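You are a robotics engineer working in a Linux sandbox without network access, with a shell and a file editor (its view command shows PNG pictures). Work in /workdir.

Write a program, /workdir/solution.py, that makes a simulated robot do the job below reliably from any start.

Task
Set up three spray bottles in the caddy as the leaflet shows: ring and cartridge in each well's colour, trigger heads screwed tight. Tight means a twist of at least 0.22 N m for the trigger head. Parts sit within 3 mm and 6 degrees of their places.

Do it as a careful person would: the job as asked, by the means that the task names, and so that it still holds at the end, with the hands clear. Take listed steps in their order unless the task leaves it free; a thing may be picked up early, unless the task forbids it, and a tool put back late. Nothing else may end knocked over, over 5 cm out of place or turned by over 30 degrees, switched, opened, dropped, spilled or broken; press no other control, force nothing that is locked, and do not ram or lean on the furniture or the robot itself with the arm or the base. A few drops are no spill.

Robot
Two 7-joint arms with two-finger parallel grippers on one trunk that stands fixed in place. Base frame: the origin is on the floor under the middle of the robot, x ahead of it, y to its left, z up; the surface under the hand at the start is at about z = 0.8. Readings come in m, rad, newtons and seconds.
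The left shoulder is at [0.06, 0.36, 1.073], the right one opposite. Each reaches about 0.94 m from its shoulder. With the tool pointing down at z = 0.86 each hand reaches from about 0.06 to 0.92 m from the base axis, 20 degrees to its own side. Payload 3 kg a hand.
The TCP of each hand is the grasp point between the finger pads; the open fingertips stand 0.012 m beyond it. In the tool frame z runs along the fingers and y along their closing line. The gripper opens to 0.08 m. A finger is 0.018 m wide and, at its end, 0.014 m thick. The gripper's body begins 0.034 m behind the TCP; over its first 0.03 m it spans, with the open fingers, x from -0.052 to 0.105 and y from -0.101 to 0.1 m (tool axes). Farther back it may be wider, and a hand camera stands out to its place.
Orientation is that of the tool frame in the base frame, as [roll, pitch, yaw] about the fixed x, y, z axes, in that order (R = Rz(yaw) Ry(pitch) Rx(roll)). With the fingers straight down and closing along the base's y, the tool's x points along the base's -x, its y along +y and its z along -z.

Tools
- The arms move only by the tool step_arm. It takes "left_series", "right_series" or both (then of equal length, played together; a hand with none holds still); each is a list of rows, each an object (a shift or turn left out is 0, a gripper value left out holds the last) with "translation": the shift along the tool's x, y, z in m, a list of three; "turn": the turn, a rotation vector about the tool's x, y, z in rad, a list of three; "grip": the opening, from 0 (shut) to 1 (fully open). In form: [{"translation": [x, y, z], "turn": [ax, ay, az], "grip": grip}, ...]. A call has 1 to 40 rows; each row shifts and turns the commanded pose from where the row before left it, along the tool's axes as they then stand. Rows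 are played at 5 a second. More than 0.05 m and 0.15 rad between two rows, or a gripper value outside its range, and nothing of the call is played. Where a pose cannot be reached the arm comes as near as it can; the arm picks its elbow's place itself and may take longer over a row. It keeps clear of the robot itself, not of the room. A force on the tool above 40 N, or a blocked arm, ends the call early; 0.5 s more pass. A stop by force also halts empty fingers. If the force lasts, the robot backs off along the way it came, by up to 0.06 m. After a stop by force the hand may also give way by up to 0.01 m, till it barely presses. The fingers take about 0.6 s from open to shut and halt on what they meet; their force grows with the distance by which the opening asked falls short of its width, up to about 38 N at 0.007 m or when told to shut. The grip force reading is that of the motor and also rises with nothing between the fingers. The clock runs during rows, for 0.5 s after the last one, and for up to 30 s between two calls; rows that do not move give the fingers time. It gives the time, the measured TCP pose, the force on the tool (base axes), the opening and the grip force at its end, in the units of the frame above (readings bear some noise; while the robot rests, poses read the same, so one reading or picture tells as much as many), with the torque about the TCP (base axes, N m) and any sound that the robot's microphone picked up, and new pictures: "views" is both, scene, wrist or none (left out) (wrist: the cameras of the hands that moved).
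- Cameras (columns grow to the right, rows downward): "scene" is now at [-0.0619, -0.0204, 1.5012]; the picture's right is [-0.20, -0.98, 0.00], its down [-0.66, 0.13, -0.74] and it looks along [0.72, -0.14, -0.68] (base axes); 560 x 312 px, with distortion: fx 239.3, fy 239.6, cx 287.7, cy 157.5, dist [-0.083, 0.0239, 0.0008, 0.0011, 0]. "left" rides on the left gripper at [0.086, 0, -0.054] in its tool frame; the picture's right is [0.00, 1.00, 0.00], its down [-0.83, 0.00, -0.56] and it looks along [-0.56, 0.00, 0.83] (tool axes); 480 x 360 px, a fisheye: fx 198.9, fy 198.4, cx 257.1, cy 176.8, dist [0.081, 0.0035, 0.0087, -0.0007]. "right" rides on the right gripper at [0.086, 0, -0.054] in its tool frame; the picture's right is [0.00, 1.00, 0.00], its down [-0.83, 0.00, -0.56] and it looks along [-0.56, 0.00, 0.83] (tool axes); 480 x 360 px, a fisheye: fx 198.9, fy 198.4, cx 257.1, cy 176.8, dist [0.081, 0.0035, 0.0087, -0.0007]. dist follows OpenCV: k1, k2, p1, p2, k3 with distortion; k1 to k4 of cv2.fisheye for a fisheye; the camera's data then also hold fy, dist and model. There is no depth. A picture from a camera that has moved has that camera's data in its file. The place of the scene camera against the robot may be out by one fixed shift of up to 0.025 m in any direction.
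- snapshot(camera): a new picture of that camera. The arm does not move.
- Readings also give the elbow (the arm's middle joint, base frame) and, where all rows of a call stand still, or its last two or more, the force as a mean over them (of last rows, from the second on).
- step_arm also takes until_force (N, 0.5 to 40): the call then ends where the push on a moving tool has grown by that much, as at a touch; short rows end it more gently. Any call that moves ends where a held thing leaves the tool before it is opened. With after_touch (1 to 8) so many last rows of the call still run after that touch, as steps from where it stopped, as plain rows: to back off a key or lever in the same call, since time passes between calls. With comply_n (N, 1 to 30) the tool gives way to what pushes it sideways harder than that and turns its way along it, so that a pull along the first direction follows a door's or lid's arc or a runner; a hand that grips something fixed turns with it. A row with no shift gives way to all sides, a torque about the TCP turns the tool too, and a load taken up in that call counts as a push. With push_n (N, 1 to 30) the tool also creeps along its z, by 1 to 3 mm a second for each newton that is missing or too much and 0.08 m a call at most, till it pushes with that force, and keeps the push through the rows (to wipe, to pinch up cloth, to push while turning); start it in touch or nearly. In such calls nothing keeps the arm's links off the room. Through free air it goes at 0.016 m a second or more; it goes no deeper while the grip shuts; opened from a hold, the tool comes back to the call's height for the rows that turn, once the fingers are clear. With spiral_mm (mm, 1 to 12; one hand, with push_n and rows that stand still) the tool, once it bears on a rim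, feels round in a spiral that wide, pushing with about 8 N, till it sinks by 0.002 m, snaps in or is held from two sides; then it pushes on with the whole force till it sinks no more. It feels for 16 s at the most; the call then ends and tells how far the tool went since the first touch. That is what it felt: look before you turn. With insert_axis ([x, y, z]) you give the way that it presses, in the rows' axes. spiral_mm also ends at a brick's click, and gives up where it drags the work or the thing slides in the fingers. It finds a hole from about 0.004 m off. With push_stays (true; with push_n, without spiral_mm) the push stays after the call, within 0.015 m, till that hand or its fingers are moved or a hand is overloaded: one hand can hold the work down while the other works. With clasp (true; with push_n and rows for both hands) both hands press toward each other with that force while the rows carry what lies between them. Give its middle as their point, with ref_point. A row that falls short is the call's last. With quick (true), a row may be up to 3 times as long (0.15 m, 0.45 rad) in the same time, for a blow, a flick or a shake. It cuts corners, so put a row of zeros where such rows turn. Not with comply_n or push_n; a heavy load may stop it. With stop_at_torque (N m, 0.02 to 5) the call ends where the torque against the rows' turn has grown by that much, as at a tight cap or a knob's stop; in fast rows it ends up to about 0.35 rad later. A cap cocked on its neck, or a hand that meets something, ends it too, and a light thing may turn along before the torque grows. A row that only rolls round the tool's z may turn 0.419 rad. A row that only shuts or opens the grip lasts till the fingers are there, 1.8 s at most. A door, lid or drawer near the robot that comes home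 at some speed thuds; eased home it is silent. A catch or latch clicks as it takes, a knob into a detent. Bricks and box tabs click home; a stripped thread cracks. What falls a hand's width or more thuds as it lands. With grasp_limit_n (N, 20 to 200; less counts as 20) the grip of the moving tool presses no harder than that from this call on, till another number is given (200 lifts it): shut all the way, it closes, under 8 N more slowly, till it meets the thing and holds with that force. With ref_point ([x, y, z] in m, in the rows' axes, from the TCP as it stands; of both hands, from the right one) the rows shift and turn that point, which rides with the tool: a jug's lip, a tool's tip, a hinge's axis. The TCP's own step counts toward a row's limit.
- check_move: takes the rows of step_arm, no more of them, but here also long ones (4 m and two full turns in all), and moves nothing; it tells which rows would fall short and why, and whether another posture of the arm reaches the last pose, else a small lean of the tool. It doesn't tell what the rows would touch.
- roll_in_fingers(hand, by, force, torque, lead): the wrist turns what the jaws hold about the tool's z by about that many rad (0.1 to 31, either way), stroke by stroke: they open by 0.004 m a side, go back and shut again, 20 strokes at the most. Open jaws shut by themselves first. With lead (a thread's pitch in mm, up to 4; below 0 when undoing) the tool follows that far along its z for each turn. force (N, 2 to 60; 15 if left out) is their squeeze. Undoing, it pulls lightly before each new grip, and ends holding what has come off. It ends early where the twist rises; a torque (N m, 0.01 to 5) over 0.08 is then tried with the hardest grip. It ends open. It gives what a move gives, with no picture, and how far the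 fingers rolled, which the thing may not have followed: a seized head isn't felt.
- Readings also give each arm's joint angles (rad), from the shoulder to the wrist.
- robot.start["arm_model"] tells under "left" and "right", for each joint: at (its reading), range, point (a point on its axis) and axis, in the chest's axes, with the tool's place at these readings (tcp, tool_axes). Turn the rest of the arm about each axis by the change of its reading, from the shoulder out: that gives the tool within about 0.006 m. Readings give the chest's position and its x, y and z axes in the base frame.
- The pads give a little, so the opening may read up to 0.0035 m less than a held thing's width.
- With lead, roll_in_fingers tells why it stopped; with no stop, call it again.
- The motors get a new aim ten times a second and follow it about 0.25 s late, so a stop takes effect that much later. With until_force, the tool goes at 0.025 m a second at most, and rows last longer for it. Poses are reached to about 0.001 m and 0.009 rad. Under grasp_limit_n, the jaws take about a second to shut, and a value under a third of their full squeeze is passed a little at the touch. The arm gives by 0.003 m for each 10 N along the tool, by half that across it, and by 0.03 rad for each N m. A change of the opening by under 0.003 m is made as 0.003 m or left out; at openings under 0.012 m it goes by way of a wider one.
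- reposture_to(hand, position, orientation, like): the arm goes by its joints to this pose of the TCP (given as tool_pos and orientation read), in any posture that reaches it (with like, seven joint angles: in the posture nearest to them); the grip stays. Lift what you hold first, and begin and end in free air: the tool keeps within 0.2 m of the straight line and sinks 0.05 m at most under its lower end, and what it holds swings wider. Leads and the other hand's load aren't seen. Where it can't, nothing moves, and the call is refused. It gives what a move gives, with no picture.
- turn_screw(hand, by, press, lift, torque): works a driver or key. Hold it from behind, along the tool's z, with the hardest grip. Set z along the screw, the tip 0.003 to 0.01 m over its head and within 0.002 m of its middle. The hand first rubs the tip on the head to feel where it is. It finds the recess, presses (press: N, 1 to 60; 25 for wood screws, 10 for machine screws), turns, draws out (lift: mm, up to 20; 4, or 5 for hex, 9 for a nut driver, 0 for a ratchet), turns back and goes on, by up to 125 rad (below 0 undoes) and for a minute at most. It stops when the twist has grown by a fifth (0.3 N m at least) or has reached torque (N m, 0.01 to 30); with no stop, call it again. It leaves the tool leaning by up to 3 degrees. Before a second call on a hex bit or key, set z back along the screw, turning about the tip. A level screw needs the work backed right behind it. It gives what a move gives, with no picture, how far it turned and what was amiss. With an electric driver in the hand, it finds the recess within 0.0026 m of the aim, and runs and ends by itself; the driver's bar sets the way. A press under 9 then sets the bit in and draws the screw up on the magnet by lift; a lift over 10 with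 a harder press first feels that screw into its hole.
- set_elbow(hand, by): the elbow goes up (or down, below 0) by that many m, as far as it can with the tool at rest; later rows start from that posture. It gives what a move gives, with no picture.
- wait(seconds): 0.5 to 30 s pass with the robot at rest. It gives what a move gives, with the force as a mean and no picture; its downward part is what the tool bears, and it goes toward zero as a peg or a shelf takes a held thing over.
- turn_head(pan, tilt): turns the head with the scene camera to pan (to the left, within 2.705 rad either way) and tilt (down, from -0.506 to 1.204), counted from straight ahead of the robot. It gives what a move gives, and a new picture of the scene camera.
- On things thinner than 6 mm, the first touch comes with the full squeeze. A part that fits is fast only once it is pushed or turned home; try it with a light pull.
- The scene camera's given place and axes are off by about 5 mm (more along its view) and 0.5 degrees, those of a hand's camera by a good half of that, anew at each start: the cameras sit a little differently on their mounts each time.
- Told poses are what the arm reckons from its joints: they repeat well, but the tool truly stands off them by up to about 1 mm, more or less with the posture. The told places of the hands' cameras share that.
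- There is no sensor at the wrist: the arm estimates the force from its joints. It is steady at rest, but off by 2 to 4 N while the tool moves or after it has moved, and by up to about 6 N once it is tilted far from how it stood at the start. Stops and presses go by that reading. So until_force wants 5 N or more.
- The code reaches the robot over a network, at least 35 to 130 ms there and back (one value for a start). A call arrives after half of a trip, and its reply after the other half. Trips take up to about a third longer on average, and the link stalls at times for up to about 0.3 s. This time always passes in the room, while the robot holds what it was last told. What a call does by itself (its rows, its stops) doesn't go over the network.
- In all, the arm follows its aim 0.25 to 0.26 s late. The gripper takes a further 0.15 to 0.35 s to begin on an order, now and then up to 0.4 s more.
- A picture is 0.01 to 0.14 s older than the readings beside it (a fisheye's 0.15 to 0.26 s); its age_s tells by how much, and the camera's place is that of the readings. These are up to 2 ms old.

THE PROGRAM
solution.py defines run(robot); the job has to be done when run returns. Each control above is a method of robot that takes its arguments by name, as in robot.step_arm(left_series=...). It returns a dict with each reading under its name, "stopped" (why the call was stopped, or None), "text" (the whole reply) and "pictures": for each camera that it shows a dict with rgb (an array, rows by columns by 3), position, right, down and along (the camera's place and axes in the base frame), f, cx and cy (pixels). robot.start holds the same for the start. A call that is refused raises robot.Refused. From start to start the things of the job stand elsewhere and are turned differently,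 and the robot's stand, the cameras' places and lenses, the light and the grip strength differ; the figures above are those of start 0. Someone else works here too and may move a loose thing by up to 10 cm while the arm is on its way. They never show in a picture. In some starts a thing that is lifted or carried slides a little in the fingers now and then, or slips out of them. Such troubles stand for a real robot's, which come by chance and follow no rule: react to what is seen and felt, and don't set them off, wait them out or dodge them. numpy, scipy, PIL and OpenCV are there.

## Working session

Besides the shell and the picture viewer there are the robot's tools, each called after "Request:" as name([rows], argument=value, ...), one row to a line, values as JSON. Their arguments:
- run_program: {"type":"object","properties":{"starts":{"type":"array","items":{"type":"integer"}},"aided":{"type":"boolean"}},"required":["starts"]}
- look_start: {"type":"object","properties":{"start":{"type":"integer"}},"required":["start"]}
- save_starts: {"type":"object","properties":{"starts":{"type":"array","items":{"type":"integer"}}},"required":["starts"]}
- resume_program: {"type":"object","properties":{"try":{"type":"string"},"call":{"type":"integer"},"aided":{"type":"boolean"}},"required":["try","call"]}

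Start 0 reads:
clock: 0.0
left_tool_pos: [0.5793, 0.3844, 1.1443]
left_orientation: [-3.141, -0.002, 3.141]
left_wrist_force: [0.0, 0.0, 0.0]
left_torque: [0.0, 0.0, 0.0]
left_gripper_width: 0.0799
left_grip_force: 0.0
left_joint angles: [-0.042, -0.127, -0.005, 2.025, 0.0, 1.244, -0.047]
left_elbow: [0.102, 0.362, 1.3968]
right_tool_pos: [0.6673, -0.161, 1.1377]
right_orientation: [3.141, 0.002, -3.141]
right_wrist_force: [0.0, 0.0, 0.0]
right_torque: [0.0, 0.0, 0.0]
right_gripper_width: 0.0799
right_grip_force: 0.0
right_joint angles: [0.251, 0.251, 0.075, 1.567, -0.019, 1.321, 0.33]
right_elbow: [0.2121, -0.315, 1.3589]
chest position: [-0.0002, -0.0, 1.073]
chest axes: [[1.0, -0.0002, 0.0], [0.0002, 1.0, 0.0], [0.0, 0.0, 1.0]]
head pan, tilt: [-0.197, 0.744]
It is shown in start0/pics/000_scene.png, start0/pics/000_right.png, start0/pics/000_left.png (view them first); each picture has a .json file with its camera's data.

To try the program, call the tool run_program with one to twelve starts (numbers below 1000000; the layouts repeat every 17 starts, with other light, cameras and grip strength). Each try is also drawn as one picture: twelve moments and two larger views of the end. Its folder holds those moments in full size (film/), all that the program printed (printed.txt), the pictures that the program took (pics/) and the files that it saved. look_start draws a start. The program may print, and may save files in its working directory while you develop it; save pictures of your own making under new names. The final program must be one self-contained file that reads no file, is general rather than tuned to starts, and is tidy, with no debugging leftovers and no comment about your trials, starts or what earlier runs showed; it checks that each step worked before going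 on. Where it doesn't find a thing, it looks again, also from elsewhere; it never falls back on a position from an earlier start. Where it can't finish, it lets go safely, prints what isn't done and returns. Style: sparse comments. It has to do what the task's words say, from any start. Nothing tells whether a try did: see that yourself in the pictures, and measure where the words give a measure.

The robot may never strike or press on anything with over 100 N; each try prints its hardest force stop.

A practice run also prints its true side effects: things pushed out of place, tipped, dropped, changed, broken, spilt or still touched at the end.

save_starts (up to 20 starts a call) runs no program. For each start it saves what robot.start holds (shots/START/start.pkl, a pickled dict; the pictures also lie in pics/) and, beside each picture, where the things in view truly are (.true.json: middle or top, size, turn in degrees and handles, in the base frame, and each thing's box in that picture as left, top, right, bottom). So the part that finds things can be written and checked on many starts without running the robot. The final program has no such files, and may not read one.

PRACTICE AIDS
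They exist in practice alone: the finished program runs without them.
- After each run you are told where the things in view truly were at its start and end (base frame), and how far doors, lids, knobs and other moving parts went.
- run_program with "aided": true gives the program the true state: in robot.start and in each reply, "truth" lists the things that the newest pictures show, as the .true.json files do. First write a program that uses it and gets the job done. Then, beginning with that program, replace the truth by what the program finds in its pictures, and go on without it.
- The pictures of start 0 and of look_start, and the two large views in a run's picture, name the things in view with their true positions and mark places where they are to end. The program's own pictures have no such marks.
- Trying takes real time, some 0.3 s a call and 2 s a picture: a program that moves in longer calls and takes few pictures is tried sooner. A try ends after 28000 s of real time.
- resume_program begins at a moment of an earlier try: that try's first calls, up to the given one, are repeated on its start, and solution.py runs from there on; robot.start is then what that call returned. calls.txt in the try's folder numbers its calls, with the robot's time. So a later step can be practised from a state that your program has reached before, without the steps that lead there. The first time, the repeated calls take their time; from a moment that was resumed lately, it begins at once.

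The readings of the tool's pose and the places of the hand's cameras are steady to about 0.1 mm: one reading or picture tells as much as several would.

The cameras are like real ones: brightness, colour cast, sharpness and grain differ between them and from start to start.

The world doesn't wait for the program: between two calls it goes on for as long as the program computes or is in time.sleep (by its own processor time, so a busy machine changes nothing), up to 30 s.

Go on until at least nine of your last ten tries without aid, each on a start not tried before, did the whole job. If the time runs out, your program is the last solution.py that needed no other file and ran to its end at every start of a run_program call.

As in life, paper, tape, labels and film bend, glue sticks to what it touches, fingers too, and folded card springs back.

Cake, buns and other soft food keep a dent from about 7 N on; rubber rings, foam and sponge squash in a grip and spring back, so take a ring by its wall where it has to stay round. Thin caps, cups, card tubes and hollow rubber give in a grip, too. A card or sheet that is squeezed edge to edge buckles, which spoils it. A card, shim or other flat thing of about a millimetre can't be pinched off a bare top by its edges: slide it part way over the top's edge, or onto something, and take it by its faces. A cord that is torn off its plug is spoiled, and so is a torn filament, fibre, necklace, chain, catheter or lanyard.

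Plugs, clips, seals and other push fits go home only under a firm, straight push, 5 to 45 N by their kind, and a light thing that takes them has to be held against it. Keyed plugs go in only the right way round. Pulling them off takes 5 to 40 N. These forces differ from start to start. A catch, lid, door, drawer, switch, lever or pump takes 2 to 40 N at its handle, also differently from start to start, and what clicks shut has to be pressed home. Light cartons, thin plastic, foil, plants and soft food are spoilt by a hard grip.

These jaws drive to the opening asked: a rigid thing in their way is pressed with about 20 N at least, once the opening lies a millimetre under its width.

```bash
cd /workdir; ls -laR . | head -50; cat start0/pics/*.json; nproc; free -g; python3 -c "import cv2, scipy, numpy; print(cv2.__version__, scipy.__version__, numpy.__version__)"
```

```text
.:
total 16
drwxr-xr-x  4 agent agent 4096 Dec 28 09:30 .
drwxr-xr-x 22 root  root  4096 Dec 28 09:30 ..
drwxr-xr-x  2 agent agent 4096 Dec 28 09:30 pics
drwxr-xr-x  3 agent agent 4096 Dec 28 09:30 start0

./pics:
total 8
drwxr-xr-x 2 agent agent 4096 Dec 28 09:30 .
drwxr-xr-x 4 agent agent 4096 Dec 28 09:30 ..

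./start0:
total 12
drwxr-xr-x 3 agent agent 4096 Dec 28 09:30 .
drwxr-xr-x 4 agent agent 4096 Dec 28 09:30 ..
drwxr-xr-x 2 agent agent 4096 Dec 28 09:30 pics

./start0/pics:
total 832
drwxr-xr-x 2 agent agent   4096 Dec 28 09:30 .
drwxr-xr-x 3 agent agent   4096 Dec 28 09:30 ..
-rw-r--r-- 1 agent agent    267 Jan  1  1970 000_left.json
-rw-r--r-- 1 agent agent 275384 Jan  1  1970 000_left.png
-rw-r--r-- 1 agent agent    267 Jan  1  1970 000_right.json
-rw-r--r-- 1 agent agent 284169 Jan  1  1970 000_right.png
-rw-r--r-- 1 agent agent    278 Jan  1  1970 000_scene.json
-rw-r--r-- 1 agent agent 263857 Jan  1  1970 000_scene.png
{"position": [0.4941, 0.3844, 1.1994], "right": [-0.001, 1.0, -0.0], "down": [0.8283, 0.0009, 0.5603], "along": [0.5603, 0.0005, -0.8283], "f": 198.9, "cx": 257.1, "cy": 176.8, "fy": 198.4, "dist": [0.081, 0.0035, 0.0087, -0.0007], "model": "fisheye", "age_s": 0.246}{"position": [0.5802, -0.161, 1.191], "right": [-0.0008, 1.0, 0.0005], "down": [0.827, 0.0003, 0.5623], "along": [0.5623, 0.0008, -0.827], "f": 198.9, "cx": 257.1, "cy": 176.8, "fy": 198.4, "dist": [0.081, 0.0035, 0.0087, -0.0007], "model": "fisheye", "age_s": 0.176}{"position": [-0.0619, -0.0204, 1.5012], "right": [-0.1958, -0.9806, 0.0], "down": [-0.6638, 0.1325, -0.7361], "along": [0.7218, -0.1441, -0.6769], "f": 239.3, "cx": 287.7, "cy": 157.5, "fy": 239.6, "dist": [-0.083, 0.0239, 0.0008, 0.0011, 0], "model": "radial", "age_s": 0.038}2
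               total        used        free      shared  buff/cache   available
Mem:               3           0           3           0           0           3
Swap:              0           0           0
4.12.0 1.16.1 2.3.5
```

View /workdir/start0/pics/000_scene.png

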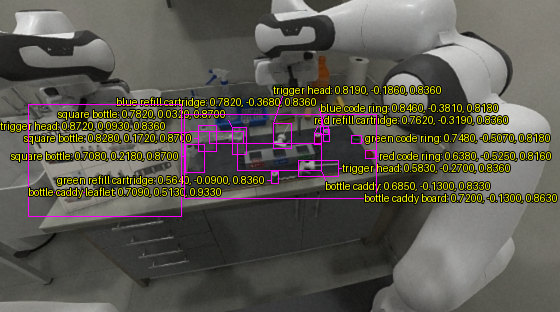

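View /workdir/start0/pics/000_right.png

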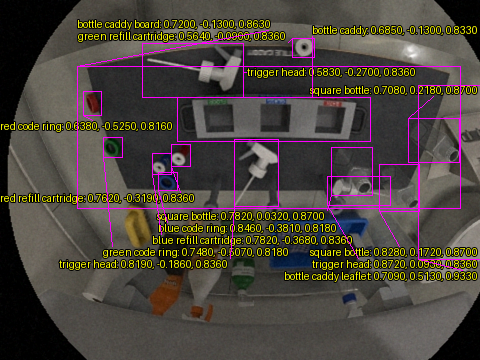

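View /workdir/start0/pics/000_left.png

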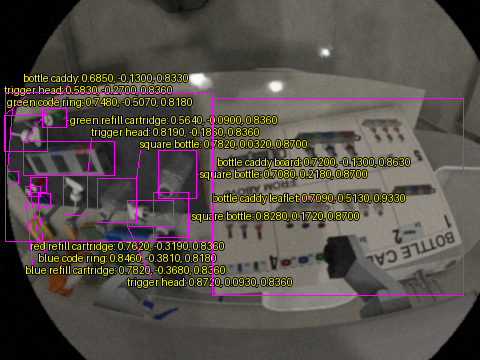

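Request:
save_starts(starts=[0,1,2,3,4,5,6,7,8,9,10,11,12,13,14,15,16])

```text
shots/0: start.pkl, pics/000_scene.true.json, pics/000_right.true.json, pics/000_left.true.json
shots/1: start.pkl, pics/000_scene.true.json, pics/000_right.true.json, pics/000_left.true.json
shots/2: start.pkl, pics/000_scene.true.json, pics/000_right.true.json, pics/000_left.true.json
shots/3: start.pkl, pics/000_scene.true.json, pics/000_right.true.json, pics/000_left.true.json
shots/4: start.pkl, pics/000_scene.true.json, pics/000_right.true.json, pics/000_left.true.json
shots/5: start.pkl, pics/000_scene.true.json, pics/000_right.true.json, pics/000_left.true.json
shots/6: start.pkl, pics/000_scene.true.json, pics/000_right.true.json, pics/000_left.true.json
shots/7: start.pkl, pics/000_scene.true.json, pics/000_right.true.json, pics/000_left.true.json
shots/8: start.pkl, pics/000_scene.true.json, pics/000_right.true.json, pics/000_left.true.json
shots/9: start.pkl, pics/000_scene.true.json, pics/000_right.true.json, pics/000_left.true.json
shots/10: start.pkl, pics/000_scene.true.json, pics/000_right.true.json, pics/000_left.true.json
shots/11: start.pkl, pics/000_scene.true.json, pics/000_right.true.json, pics/000_left.true.json
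shots/12: start.pkl, pics/000_scene.true.json, pics/000_right.true.json, pics/000_left.true.json
shots/13: start.pkl, pics/000_scene.true.json, pics/000_right.true.json, pics/000_left.true.json
shots/14: start.pkl, pics/000_scene.true.json, pics/000_right.true.json, pics/000_left.true.json
shots/15: start.pkl, pics/000_scene.true.json, pics/000_right.true.json, pics/000_left.true.json
shots/16: start.pkl, pics/000_scene.true.json, pics/000_right.true.json, pics/000_left.true.json
```

```bash
cd /workdir; ls shots/0 shots/0/pics; cat shots/0/pics/000_right.true.json; echo; python3 -c "
import pickle
d=pickle.load(open('shots/0/start.pkl','rb'))
for k,v in d.items():
    if k=='pictures':
        for c,p in v.items(): print(c,{kk:(vv if kk!='rgb' else vv.shape) for kk,vv in p.items()})
    else: print(k,v)
"
```

```text
shots/0:
pics
start.pkl

shots/0/pics:
000_left.json
000_left.png
000_left.true.json
000_right.json
000_right.png
000_right.true.json
000_scene.json
000_scene.png
000_scene.true.json
{"time_s": 0.0, "things": [{"name": "square bottle", "centre": [0.708, 0.218, 0.87], "size": [0.05, 0.05, 0.116], "yaw": 151.0, "tilt": 0, "foot_top_z": [0.812, 0.928], "box": [408, 118, 459, 162]}, {"name": "red code ring", "centre": [0.638, -0.525, 0.816], "size": [0.044, 0.044, 0.013], "yaw": -102.0, "tilt": 31, "foot_top_z": [0.798, 0.835], "box": [83, 91, 101, 115]}, {"name": "red refill cartridge", "centre": [0.762, -0.319, 0.836], "size": [0.027, 0.027, 0.049], "yaw": 104.0, "tilt": 0, "foot_top_z": [0.812, 0.861], "box": [171, 144, 190, 166]}, {"name": "square bottle", "centre": [0.782, 0.032, 0.87], "size": [0.05, 0.05, 0.116], "yaw": -8.0, "tilt": 0, "foot_top_z": [0.812, 0.928], "box": [331, 147, 372, 195]}, {"name": "blue code ring", "centre": [0.846, -0.381, 0.818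], "size": [0.044, 0.044, 0.013], "yaw": -4.0, "tilt": 0, "foot_top_z": [0.812, 0.825], "box": [158, 172, 177, 190]}, {"name": "blue refill cartridge", "centre": [0.782, -0.368, 0.836], "size": [0.027, 0.027, 0.049], "yaw": 179.0, "tilt": 0, "foot_top_z": [0.812, 0.861], "box": [152, 153, 171, 174]}, {"name": "square bottle", "centre": [0.828, 0.172, 0.87], "size": [0.05, 0.05, 0.116], "yaw": -155.0, "tilt": 0, "foot_top_z": [0.812, 0.928], "box": [379, 164, 419, 211]}, {"name": "green code ring", "centre": [0.748, -0.507, 0.818], "size": [0.044, 0.044, 0.013], "yaw": 48.0, "tilt": 0, "foot_top_z": [0.812, 0.825], "box": [103, 137, 122, 157]}, {"name": "green refill cartridge", "centre": [0.564, -0.09, 0.836], "size": [0.027, 0.027, 0.049], "yaw": 172.0, "tilt": 0, "foot_top_z": [0.812, 0.861], "box": [292, 38, 314, 57]}, {"name": "trigger head", "centre": [0.872, 0.093, 0.836], "size": [0.036, 0.076, 0.156], "yaw": -99.0, "tilt": 101, "foot_top_z": [0.803, 0.869], "box": [327, 176, 390, 205]}, {"name": "trigger head", "centre": [0.583, -0.27, 0.836], "size": [0.036, 0.076, 0.156], "yaw": 68.0, "tilt": 101, "foot_top_z": [0.803, 0.869], "box": [142, 43, 243, 97]}, {"name": "trigger head", "centre": [0.819, -0.186, 0.836], "size": [0.036, 0.076, 0.156], "yaw": 145.0, "tilt": 101, "foot_top_z": [0.803, 0.869], "box": [234, 139, 278, 206]}, {"name": "bottle caddy", "centre": [0.685, -0.13, 0.833], "size": [0.359, 0.072, 0.041], "yaw": -90.0, "tilt": 0, "foot_top_z": [0.812, 0.853], "box": [177, 97, 370, 141]}, {"name": "bottle caddy leaflet", "centre": [0.709, 0.513, 0.933], "size": [0.42, 0.193, 0.265], "yaw": -77.0, "tilt": 0, "foot_top_z": [0.8, 1.065], "box": [418, 85, 507, 259]}, {"name": "bottle caddy board", "centre": [0.72, -0.13, 0.863], "size": [0.78, 0.32, 0.126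], "yaw": -90.0, "tilt": 0, "foot_top_z": [0.8, 0.926], "box": [77, 66, 460, 208]}]}
stopped None
text clock: 0.0
left_tool_pos: [0.5793, 0.3844, 1.1443]
left_orientation: [-3.141, -0.002, 3.141]
left_wrist_force: [0.0, 0.0, 0.0]
left_torque: [0.0, 0.0, 0.0]
left_gripper_width: 0.0799
left_grip_force: 0.0
left_joint angles: [-0.042, -0.127, -0.005, 2.025, 0.0, 1.244, -0.047]
left_elbow: [0.102, 0.362, 1.3968]
right_tool_pos: [0.6673, -0.161, 1.1377]
right_orientation: [3.141, 0.002, -3.141]
right_wrist_force: [0.0, 0.0, 0.0]
right_torque: [0.0, 0.0, 0.0]
right_gripper_width: 0.0799
right_grip_force: 0.0
right_joint angles: [0.251, 0.251, 0.075, 1.567, -0.019, 1.321, 0.33]
right_elbow: [0.2121, -0.315, 1.3589]
chest position: [-0.0002, -0.0, 1.073]
chest axes: [[1.0, -0.0002, 0.0], [0.0002, 1.0, 0.0], [0.0, 0.0, 1.0]]
head pan, tilt: [-0.197, 0.744]
clock 0.0
left_tool_pos [0.5793, 0.3844, 1.1443]
left_orientation [-3.141, -0.002, 3.141]
left_wrist_force [0.0, 0.0, 0.0]
left_torque [0.0, 0.0, 0.0]
left_gripper_width 0.0799
left_grip_force 0.0
left_joint angles [-0.042, -0.127, -0.005, 2.025, 0.0, 1.244, -0.047]
left_elbow [0.102, 0.362, 1.3968]
right_tool_pos [0.6673, -0.161, 1.1377]
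right_orientation [3.141, 0.002, -3.141]
right_wrist_force [0.0, 0.0, 0.0]
right_torque [0.0, 0.0, 0.0]
right_gripper_width 0.0799
right_grip_force 0.0
right_joint angles [0.251, 0.251, 0.075, 1.567, -0.019, 1.321, 0.33]
right_elbow [0.2121, -0.315, 1.3589]
chest position [-0.0002, -0.0, 1.073]
chest axes [[1.0, -0.0002, 0.0], [0.0002, 1.0, 0.0], [0.0, 0.0, 1.0]]
head pan, tilt [-0.197, 0.744]
scene {'position': array([-0.0619, -0.0204,  1.5012]), 'right': array([-0.1958, -0.9806,  0.    ]), 'down': array([-0.6638,  0.1325, -0.7361]), 'along': array([ 0.7218, -0.1441, -0.6769]), 'f': 239.3, 'cx': 287.7, 'cy': 157.5, 'fy': 239.6, 'dist': array([-0.083 ,  0.0239,  0.0008,  0.0011,  0.    ]), 'model': 'radial', 'age_s': 0.038, 'rgb': (312, 560, 3)}
right {'position': array([ 0.5802, -0.161 ,  1.191 ]), 'right': array([-8.e-04,  1.e+00,  5.e-04]), 'down': array([8.270e-01, 3.000e-04, 5.623e-01]), 'along': array([ 5.623e-01,  8.000e-04, -8.270e-01]), 'f': 198.9, 'cx': 257.1, 'cy': 176.8, 'fy': 198.4, 'dist': array([ 0.081 ,  0.0035,  0.0087, -0.0007]), 'model': 'fisheye', 'age_s': 0.176, 'rgb': (360, 480, 3)}
left {'position': array([0.4941, 0.3844, 1.1994]), 'right': array([-0.001,  1.   , -0.   ]), 'down': array([0.8283, 0.0009, 0.5603]), 'along': array([ 5.603e-01,  5.000e-04, -8.283e-01]), 'f': 198.9, 'cx': 257.1, 'cy': 176.8, 'fy': 198.4, 'dist': array([ 0.081 ,  0.0035,  0.0087, -0.0007]), 'model': 'fisheye', 'age_s': 0.246, 'rgb': (360, 480, 3)}
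arm_model {'left': {'at': [-0.04206, -0.12671, -0.00489, 2.02476, -0.0007, 1.24459, -0.04695], 'range': [[-2.86234, 2.86234], [-1.72788, 1.72788], [-2.86234, 2.86234], [0.10472, 3.03687], [-2.86234, 2.86234], [-0.57596, 3.12414], [-3.64774, 2.07694]], 'point': [[0.06, 0.36, 0.0], [0.06, 0.36, 0.0], [0.0201, 0.3583, 0.3135], [0.1019, 0.3622, 0.3239], [0.4916, 0.3804, 0.2785], [0.4916, 0.3804, 0.2785], [0.5794, 0.3845, 0.1714]], 'axis': [[0.0, 0.0, -1.0], [-0.042, 0.9991, 0.0], [0.1262, 0.0053, -0.992], [-0.0469, 0.9989, -0.0006], [-0.9459, -0.0442, 0.3215], [-0.0467, 0.9989, 0.0], [0.0011, 0.0, 1.0]], 'slides': [False, False, False, False, False, False, False], 'tcp': [0.5793, 0.3845, 0.0714], 'tool_axes': [[-1.0, 0.0002, 0.0011], [0.0002, 1.0, 0.0], [-0.0011, 0.0, -1.0]]}, 'right': {'at': [0.25203, 0.25185, 0.07435, 1.56696, -0.01885, 1.32209, 0.32934], 'range': [[-2.86234, 2.86234], [-1.72788, 1.72788], [-2.86234, 2.86234], [0.10472, 3.03687], [-2.86234, 2.86234], [-0.57596, 3.12414], [-3.64774, 2.07694]], 'point': [[0.06, -0.36, 0.0], [0.06, -0.36, 0.0], [0.1362, -0.3404, 0.306], [0.2119, -0.3146, 0.2855], [0.5839, -0.1893, 0.2715], [0.5839, -0.1893, 0.2715], [0.6673, -0.1608, 0.1647]], 'axis': [[0.0, 0.0, 1.0], [-0.2494, 0.9684, 0.0], [0.2413, 0.0621, 0.9685], [-0.3184, 0.9478, 0.0185], [0.9177, 0.3131, -0.2447], [-0.3229, 0.9464, 0.0002], [0.0013, 0.0007, -1.0]], 'slides': [False, False, False, False, False, False, False], 'tcp': [0.6674, -0.1607, 0.0647], 'tool_axes': [[-1.0, 0.0006, -0.0013], [0.0006, 1.0, 0.0007], [0.0013, 0.0007, -1.0]]}}
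```

```bash
cd /workdir; mkdir -p v; python3 -c "
from PIL import Image
for c in ['scene','left','right']:
    im=Image.open(f'shots/0/pics/000_{c}.png'); im.resize((im.width*3,im.height*3),Image.LANCZOS).save(f'v/{c}.png')
"
```

```text
(no output)
```

View /workdir/v/scene.png

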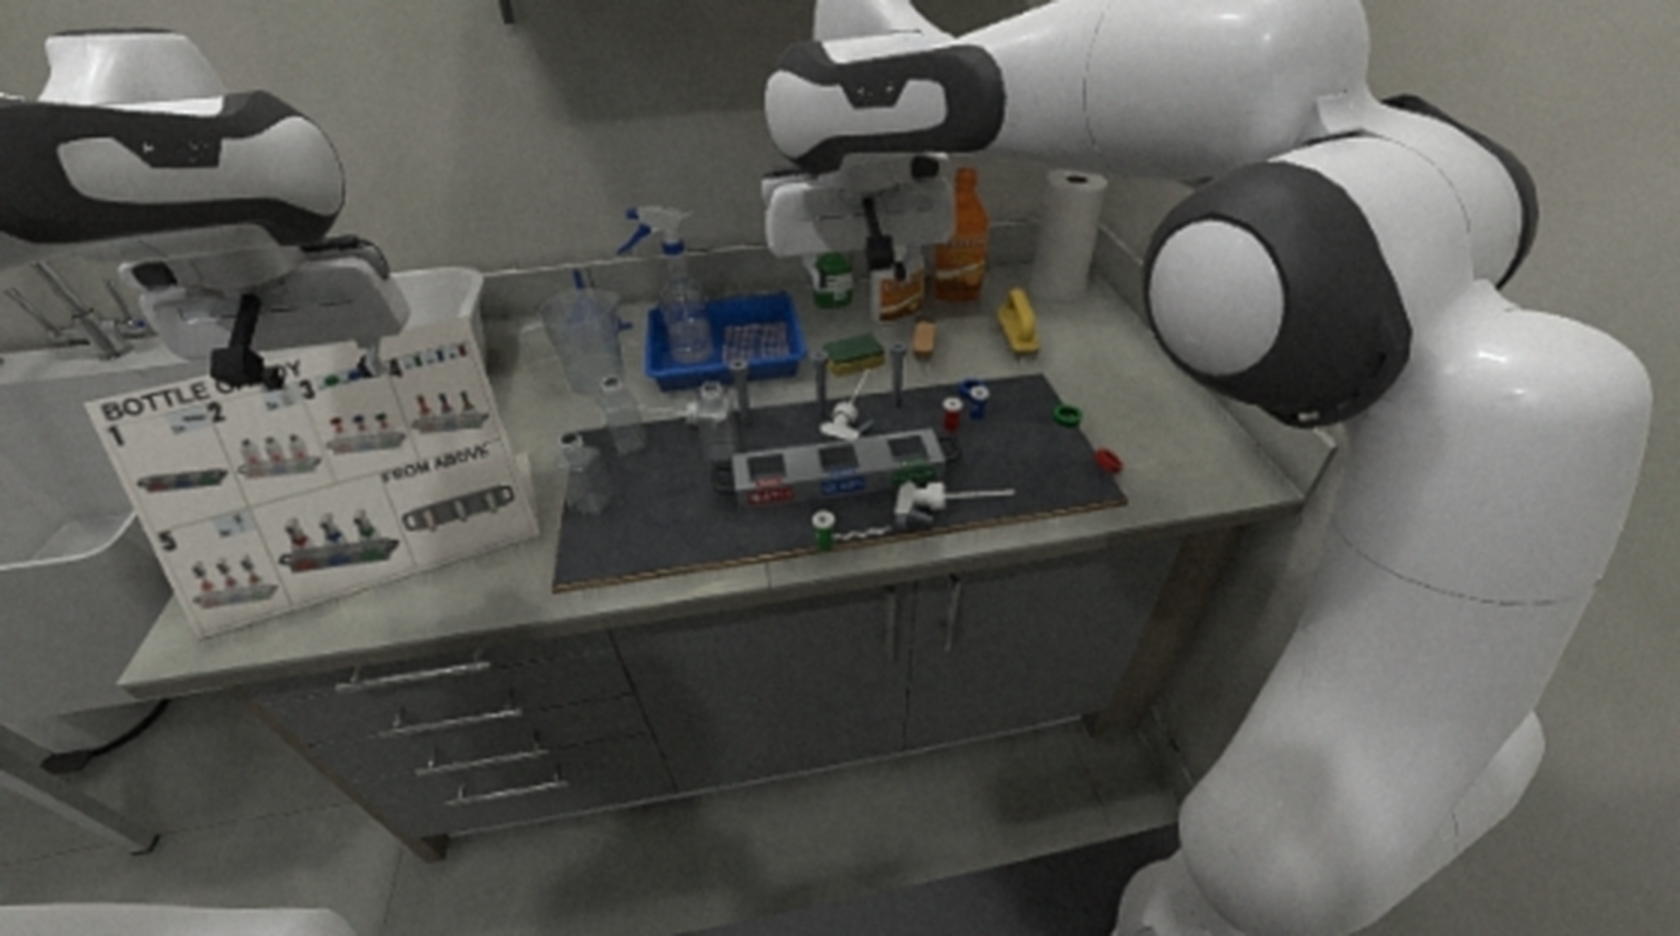

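View /workdir/v/left.png

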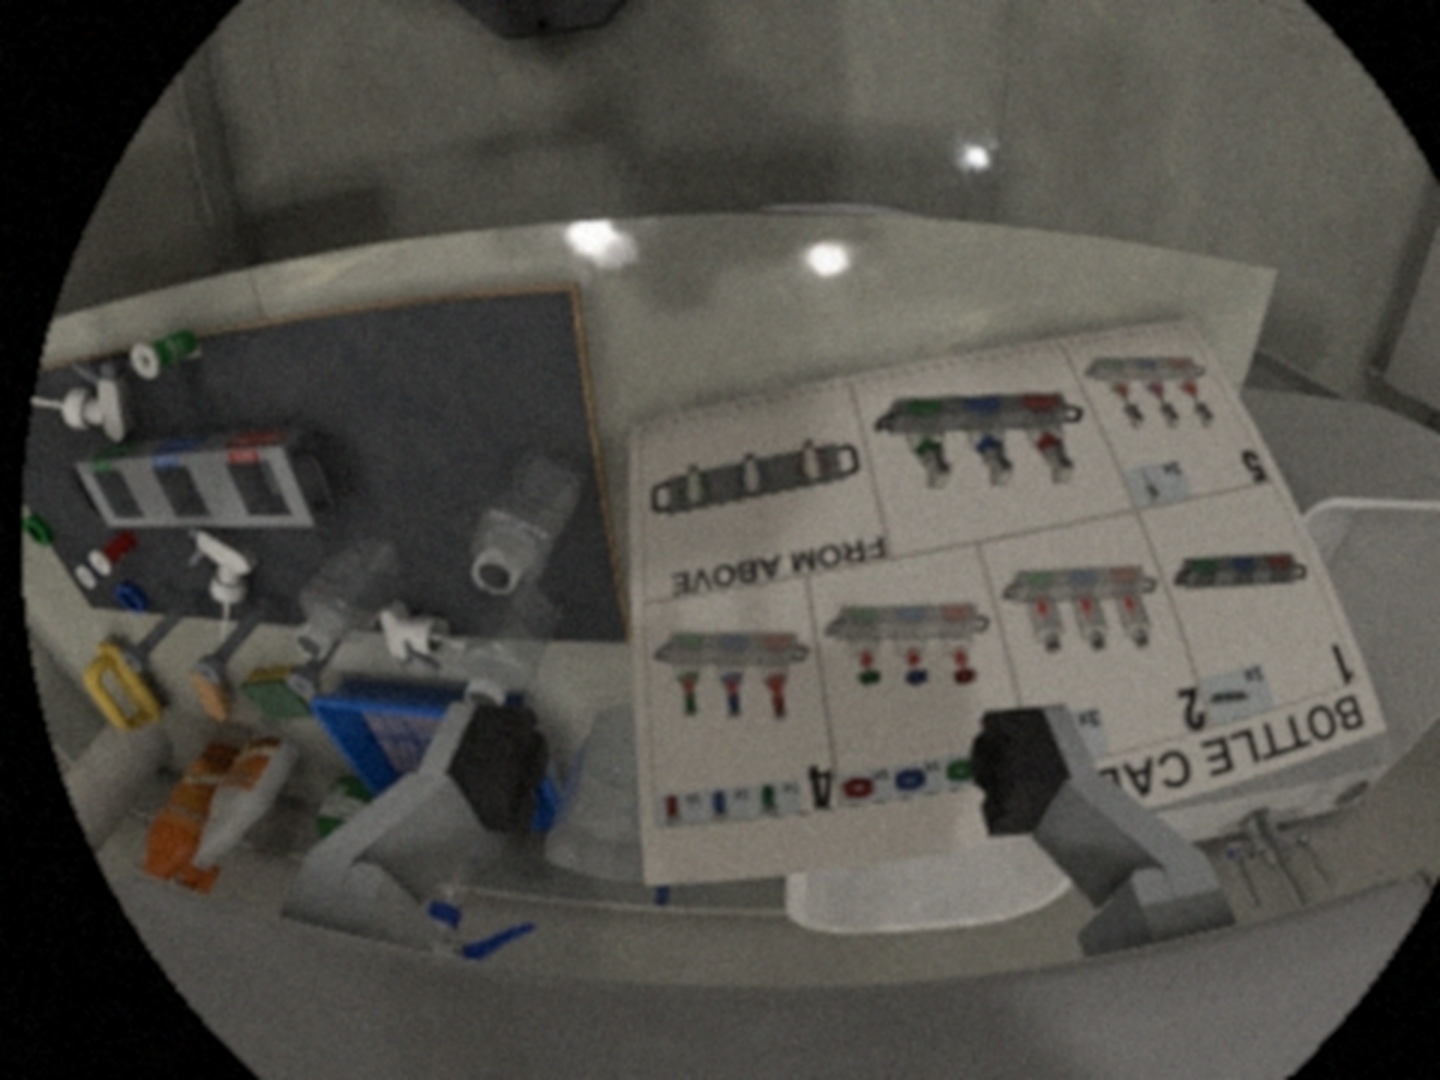

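View /workdir/v/right.png

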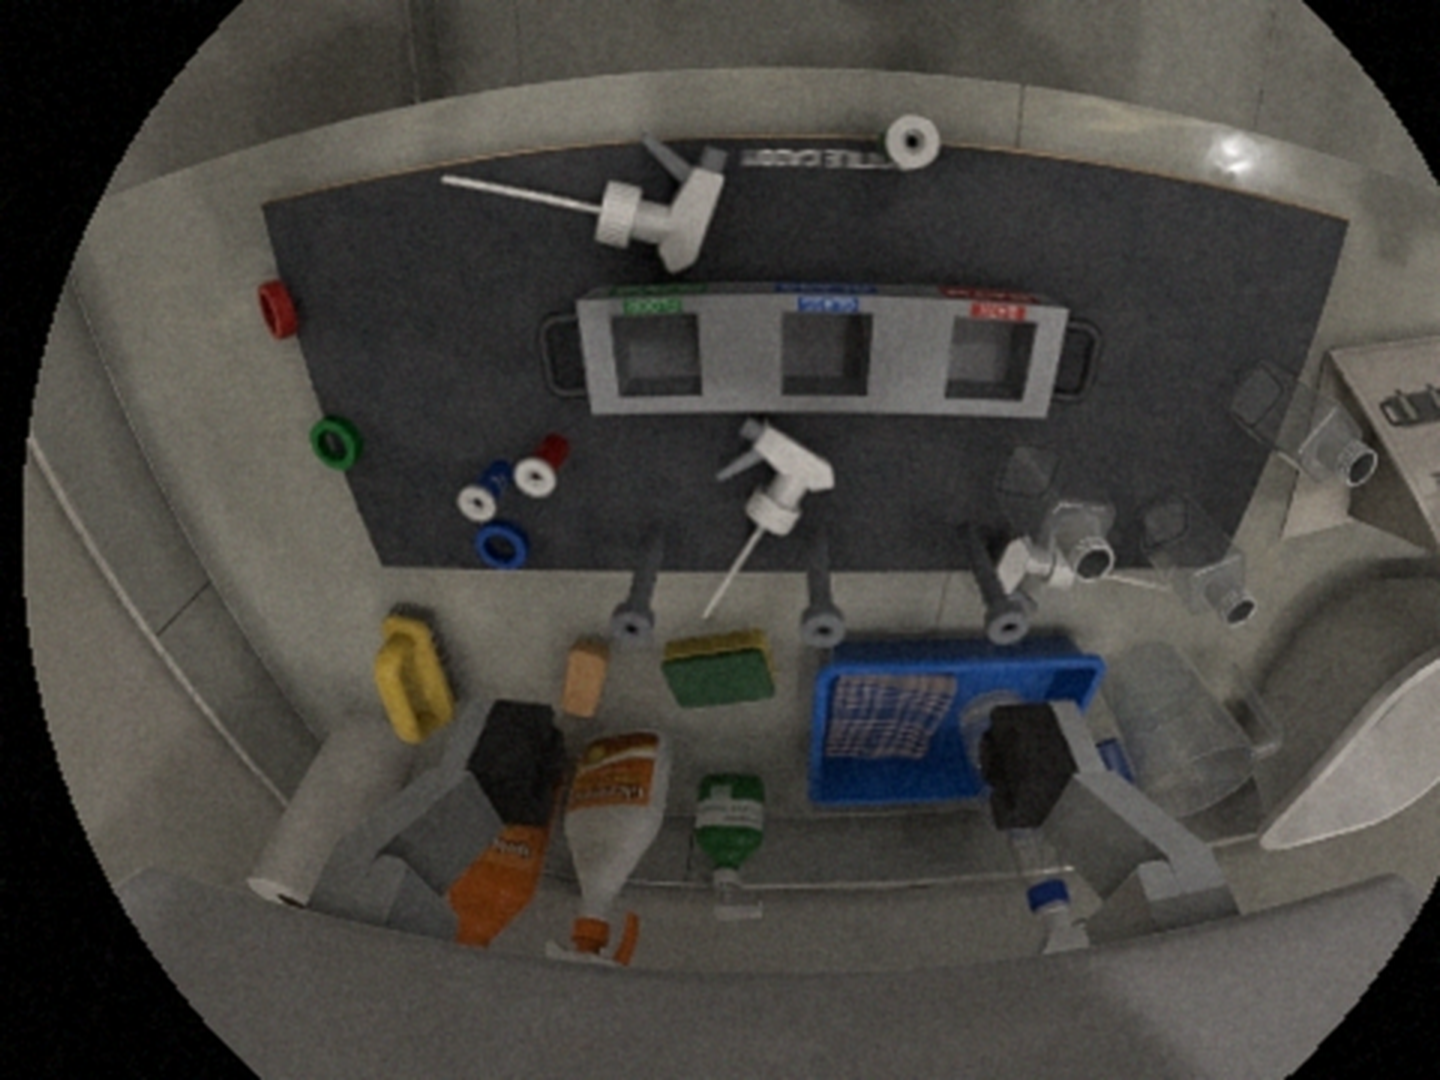

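```bash
cd /workdir; python3 -c "
import json,glob
for s in range(17):
    th={}
    for c in ['scene','right','left']:
        for t in json.load(open(f'shots/{s}/pics/000_{c}.true.json'))['things']:
            th[(t['name'],tuple(t['centre']))]=t
    print('---',s, len(th))
    for k in sorted(th):
        t=th[k]; print('  ',t['name'],t['centre'],t['yaw'],t['tilt'], t['size'] if s<2 or 'caddy' in t['name'] else '', {a:b for a,b in t.items() if a not in ('name','centre','yaw','tilt','size','box','foot_top_z')} or '')
" > v/truth.txt; head -90 v/truth.txt; python3 -c "
from PIL import Image
for k,rng in enumerate([range(1,9),range(9,17)]):
    W=Image.new('RGB',(560*2*3//2,312*4*3//2))
    for i,s in enumerate(rng):
        im=Image.open(f'shots/{s}/pics/000_scene.png').resize((840,468),Image.LANCZOS)
        W.paste(im,((i%2)*840,(i//2)*468))
    W.save(f'v/sc{k}.png')
"
```

```text
--- 0 15
   blue code ring [0.846, -0.381, 0.818] -4.0 0 [0.044, 0.044, 0.013] 
   blue refill cartridge [0.782, -0.368, 0.836] 179.0 0 [0.027, 0.027, 0.049] 
   bottle caddy [0.685, -0.13, 0.833] -90.0 0 [0.359, 0.072, 0.041] 
   bottle caddy board [0.72, -0.13, 0.863] -90.0 0 [0.78, 0.32, 0.126] 
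   bottle caddy leaflet [0.709, 0.513, 0.933] -77.0 0 [0.42, 0.193, 0.265] 
   green code ring [0.748, -0.507, 0.818] 48.0 0 [0.044, 0.044, 0.013] 
   green refill cartridge [0.564, -0.09, 0.836] 172.0 0 [0.027, 0.027, 0.049] 
   red code ring [0.638, -0.525, 0.816] -102.0 31 [0.044, 0.044, 0.013] 
   red refill cartridge [0.762, -0.319, 0.836] 104.0 0 [0.027, 0.027, 0.049] 
   square bottle [0.708, 0.218, 0.87] 151.0 0 [0.05, 0.05, 0.116] 
   square bottle [0.782, 0.032, 0.87] -8.0 0 [0.05, 0.05, 0.116] 
   square bottle [0.828, 0.172, 0.87] -155.0 0 [0.05, 0.05, 0.116] 
   trigger head [0.583, -0.27, 0.836] 68.0 101 [0.036, 0.076, 0.156] 
   trigger head [0.819, -0.186, 0.836] 145.0 101 [0.036, 0.076, 0.156] 
   trigger head [0.872, 0.093, 0.836] -99.0 101 [0.036, 0.076, 0.156] 
--- 1 15
   blue code ring [0.505, -0.597, 0.817] 84.0 32 [0.044, 0.044, 0.013] 
   blue refill cartridge [0.565, -0.595, 0.836] 144.0 0 [0.027, 0.027, 0.049] 
   bottle caddy [0.635, -0.23, 0.833] -90.0 0 [0.359, 0.072, 0.041] 
   bottle caddy board [0.67, -0.23, 0.863] -90.0 0 [0.78, 0.32, 0.126] 
   bottle caddy leaflet [0.698, 0.424, 0.933] -90.0 0 [0.42, 0.193, 0.265] 
   green code ring [0.751, -0.437, 0.818] -136.0 0 [0.044, 0.044, 0.013] 
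   green refill cartridge [0.539, -0.44, 0.836] 57.0 0 [0.027, 0.027, 0.049] 
   red code ring [0.778, -0.568, 0.818] -105.0 0 [0.044, 0.044, 0.013] 
   red refill cartridge [0.814, -0.384, 0.836] -102.0 0 [0.027, 0.027, 0.049] 
   square bottle [0.535, -0.111, 0.87] 155.0 0 [0.05, 0.05, 0.116] 
   square bottle [0.561, 0.135, 0.87] -84.0 0 [0.05, 0.05, 0.116] 
   square bottle [0.661, 0.183, 0.865] 97.0 19 [0.05, 0.05, 0.116] 
   trigger head [0.518, -0.339, 0.836] 39.0 101 [0.036, 0.076, 0.156] 
   trigger head [0.708, 0.032, 0.836] 84.0 101 [0.036, 0.076, 0.156] 
   trigger head [0.762, -0.263, 0.836] -127.0 101 [0.036, 0.076, 0.156] 
--- 2 15
   blue code ring [0.522, -0.264, 0.818] 105.0 0  
   blue refill cartridge [0.686, -0.54, 0.836] -169.0 0  
   bottle caddy [0.635, -0.18, 0.833] -90.0 0 [0.359, 0.072, 0.041] 
   bottle caddy board [0.67, -0.18, 0.863] -90.0 0 [0.78, 0.32, 0.126] 
   bottle caddy leaflet [0.631, 0.463, 0.933] -81.0 0 [0.42, 0.193, 0.265] 
   green code ring [0.829, -0.459, 0.818] -126.0 0  
   green refill cartridge [0.513, -0.482, 0.836] -81.0 0  
   red code ring [0.52, -0.18, 0.818] 78.0 0  
   red refill cartridge [0.705, -0.249, 0.836] -66.0 0  
   square bottle [0.665, 0.047, 0.87] 83.0 0  
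   square bottle [0.669, 0.19, 0.87] -27.0 0  
   square bottle [0.811, 0.033, 0.87] 125.0 0  
   trigger head [0.602, -0.574, 0.836] 42.0 101  
   trigger head [0.786, -0.345, 0.836] -149.0 101  
   trigger head [0.823, -0.215, 0.836] -118.0 101  
--- 3 15
   blue code ring [0.84, -0.245, 0.815] 36.0 24  
   blue refill cartridge [0.632, -0.548, 0.836] 152.0 0  
   bottle caddy [0.635, -0.23, 0.833] -90.0 0 [0.359, 0.072, 0.041] 
   bottle caddy board [0.67, -0.23, 0.863] -90.0 0 [0.78, 0.32, 0.126] 
   bottle caddy leaflet [0.652, 0.441, 0.933] -92.0 0 [0.42, 0.193, 0.265] 
   green code ring [0.581, -0.489, 0.818] 19.0 0  
   green refill cartridge [0.735, -0.359, 0.836] -180.0 0  
   red code ring [0.611, -0.628, 0.815] -6.0 27  
   red refill cartridge [0.785, -0.616, 0.836] -45.0 0  
   square bottle [0.658, 0.064, 0.87] -162.0 0  
   square bottle [0.738, 0.126, 0.87] -149.0 0  
   square bottle [0.807, -0.143, 0.87] -33.0 0  
   trigger head [0.509, -0.123, 0.836] 72.0 101  
   trigger head [0.772, 0.006, 0.836] 50.0 101  
   trigger head [0.815, -0.422, 0.836] 9.0 111  
--- 4 15
   blue code ring [0.776, -0.346, 0.818] -21.0 0  
   blue refill cartridge [0.676, -0.551, 0.836] 12.0 0  
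   bottle caddy [0.685, -0.18, 0.833] -90.0 0 [0.359, 0.072, 0.041] 
   bottle caddy board [0.72, -0.18, 0.863] -90.0 0 [0.78, 0.32, 0.126] 
   bottle caddy leaflet [0.731, 0.484, 0.933] -88.0 0 [0.42, 0.193, 0.265] 
   green code ring [0.74, -0.551, 0.818] -119.0 0  
   green refill cartridge [0.844, -0.443, 0.836] -3.0 0  
   red code ring [0.565, -0.369, 0.818] -40.0 0  
   red refill cartridge [0.593, -0.512, 0.836] -11.0 0  
   square bottle [0.599, 0.005, 0.87] 77.0 0  
   square bottle [0.715, 0.051, 0.87] -99.0 0  
   square bottle [0.875, 0.009, 0.87] -5.0 0  
   trigger head [0.606, -0.194, 0.836] 100.0 101  
   trigger head [0.716, 0.191, 0.834] 80.0 104  
   trigger head [0.877, -0.175, 0.835] -179.0 100  
--- 5 16
   blue code ring [0.504, -0.496, 0.816] -62.0 30  
   blue refill cartridge [0.66, -0.566, 0.836] 176.0 0  
   bottle caddy [0.635, -0.23, 0.833] -90.0 0 [0.359, 0.072, 0.041] 
   bottle caddy board [0.67, -0.23, 0.863] -90.0 0 [0.78, 0.32, 0.126] 
   bottle caddy leaflet [0.675, 0.423, 0.933] -94.0 0 [0.42, 0.193, 0.265] 
   green code ring [0.52, -0.62, 0.815] 118.0 27  
   green refill cartridge [0.55, -0.243, 0.836] -68.0 0  
   measuring jug [0.975, 0.15, 0.872] 110.0 0  {'handles': [[0.948, 0.225, 0.88]]}
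   red code ring [0.773, -0.289, 0.818] -5.0 0  Traceback (most recent call last):
  File "<string>", line 10, in <module>
    t=th[k]; print('  ',t['name'],t['centre'],t['yaw'],t['tilt'], t['size'] if s<2 or 'caddy' in t['name'] else '', {a:b for a,b in t.items() if a not in ('name','centre','yaw','tilt','size','box','foot_top_z')} or '')
                                              ~^^^^^^^
KeyError: 'yaw'
```

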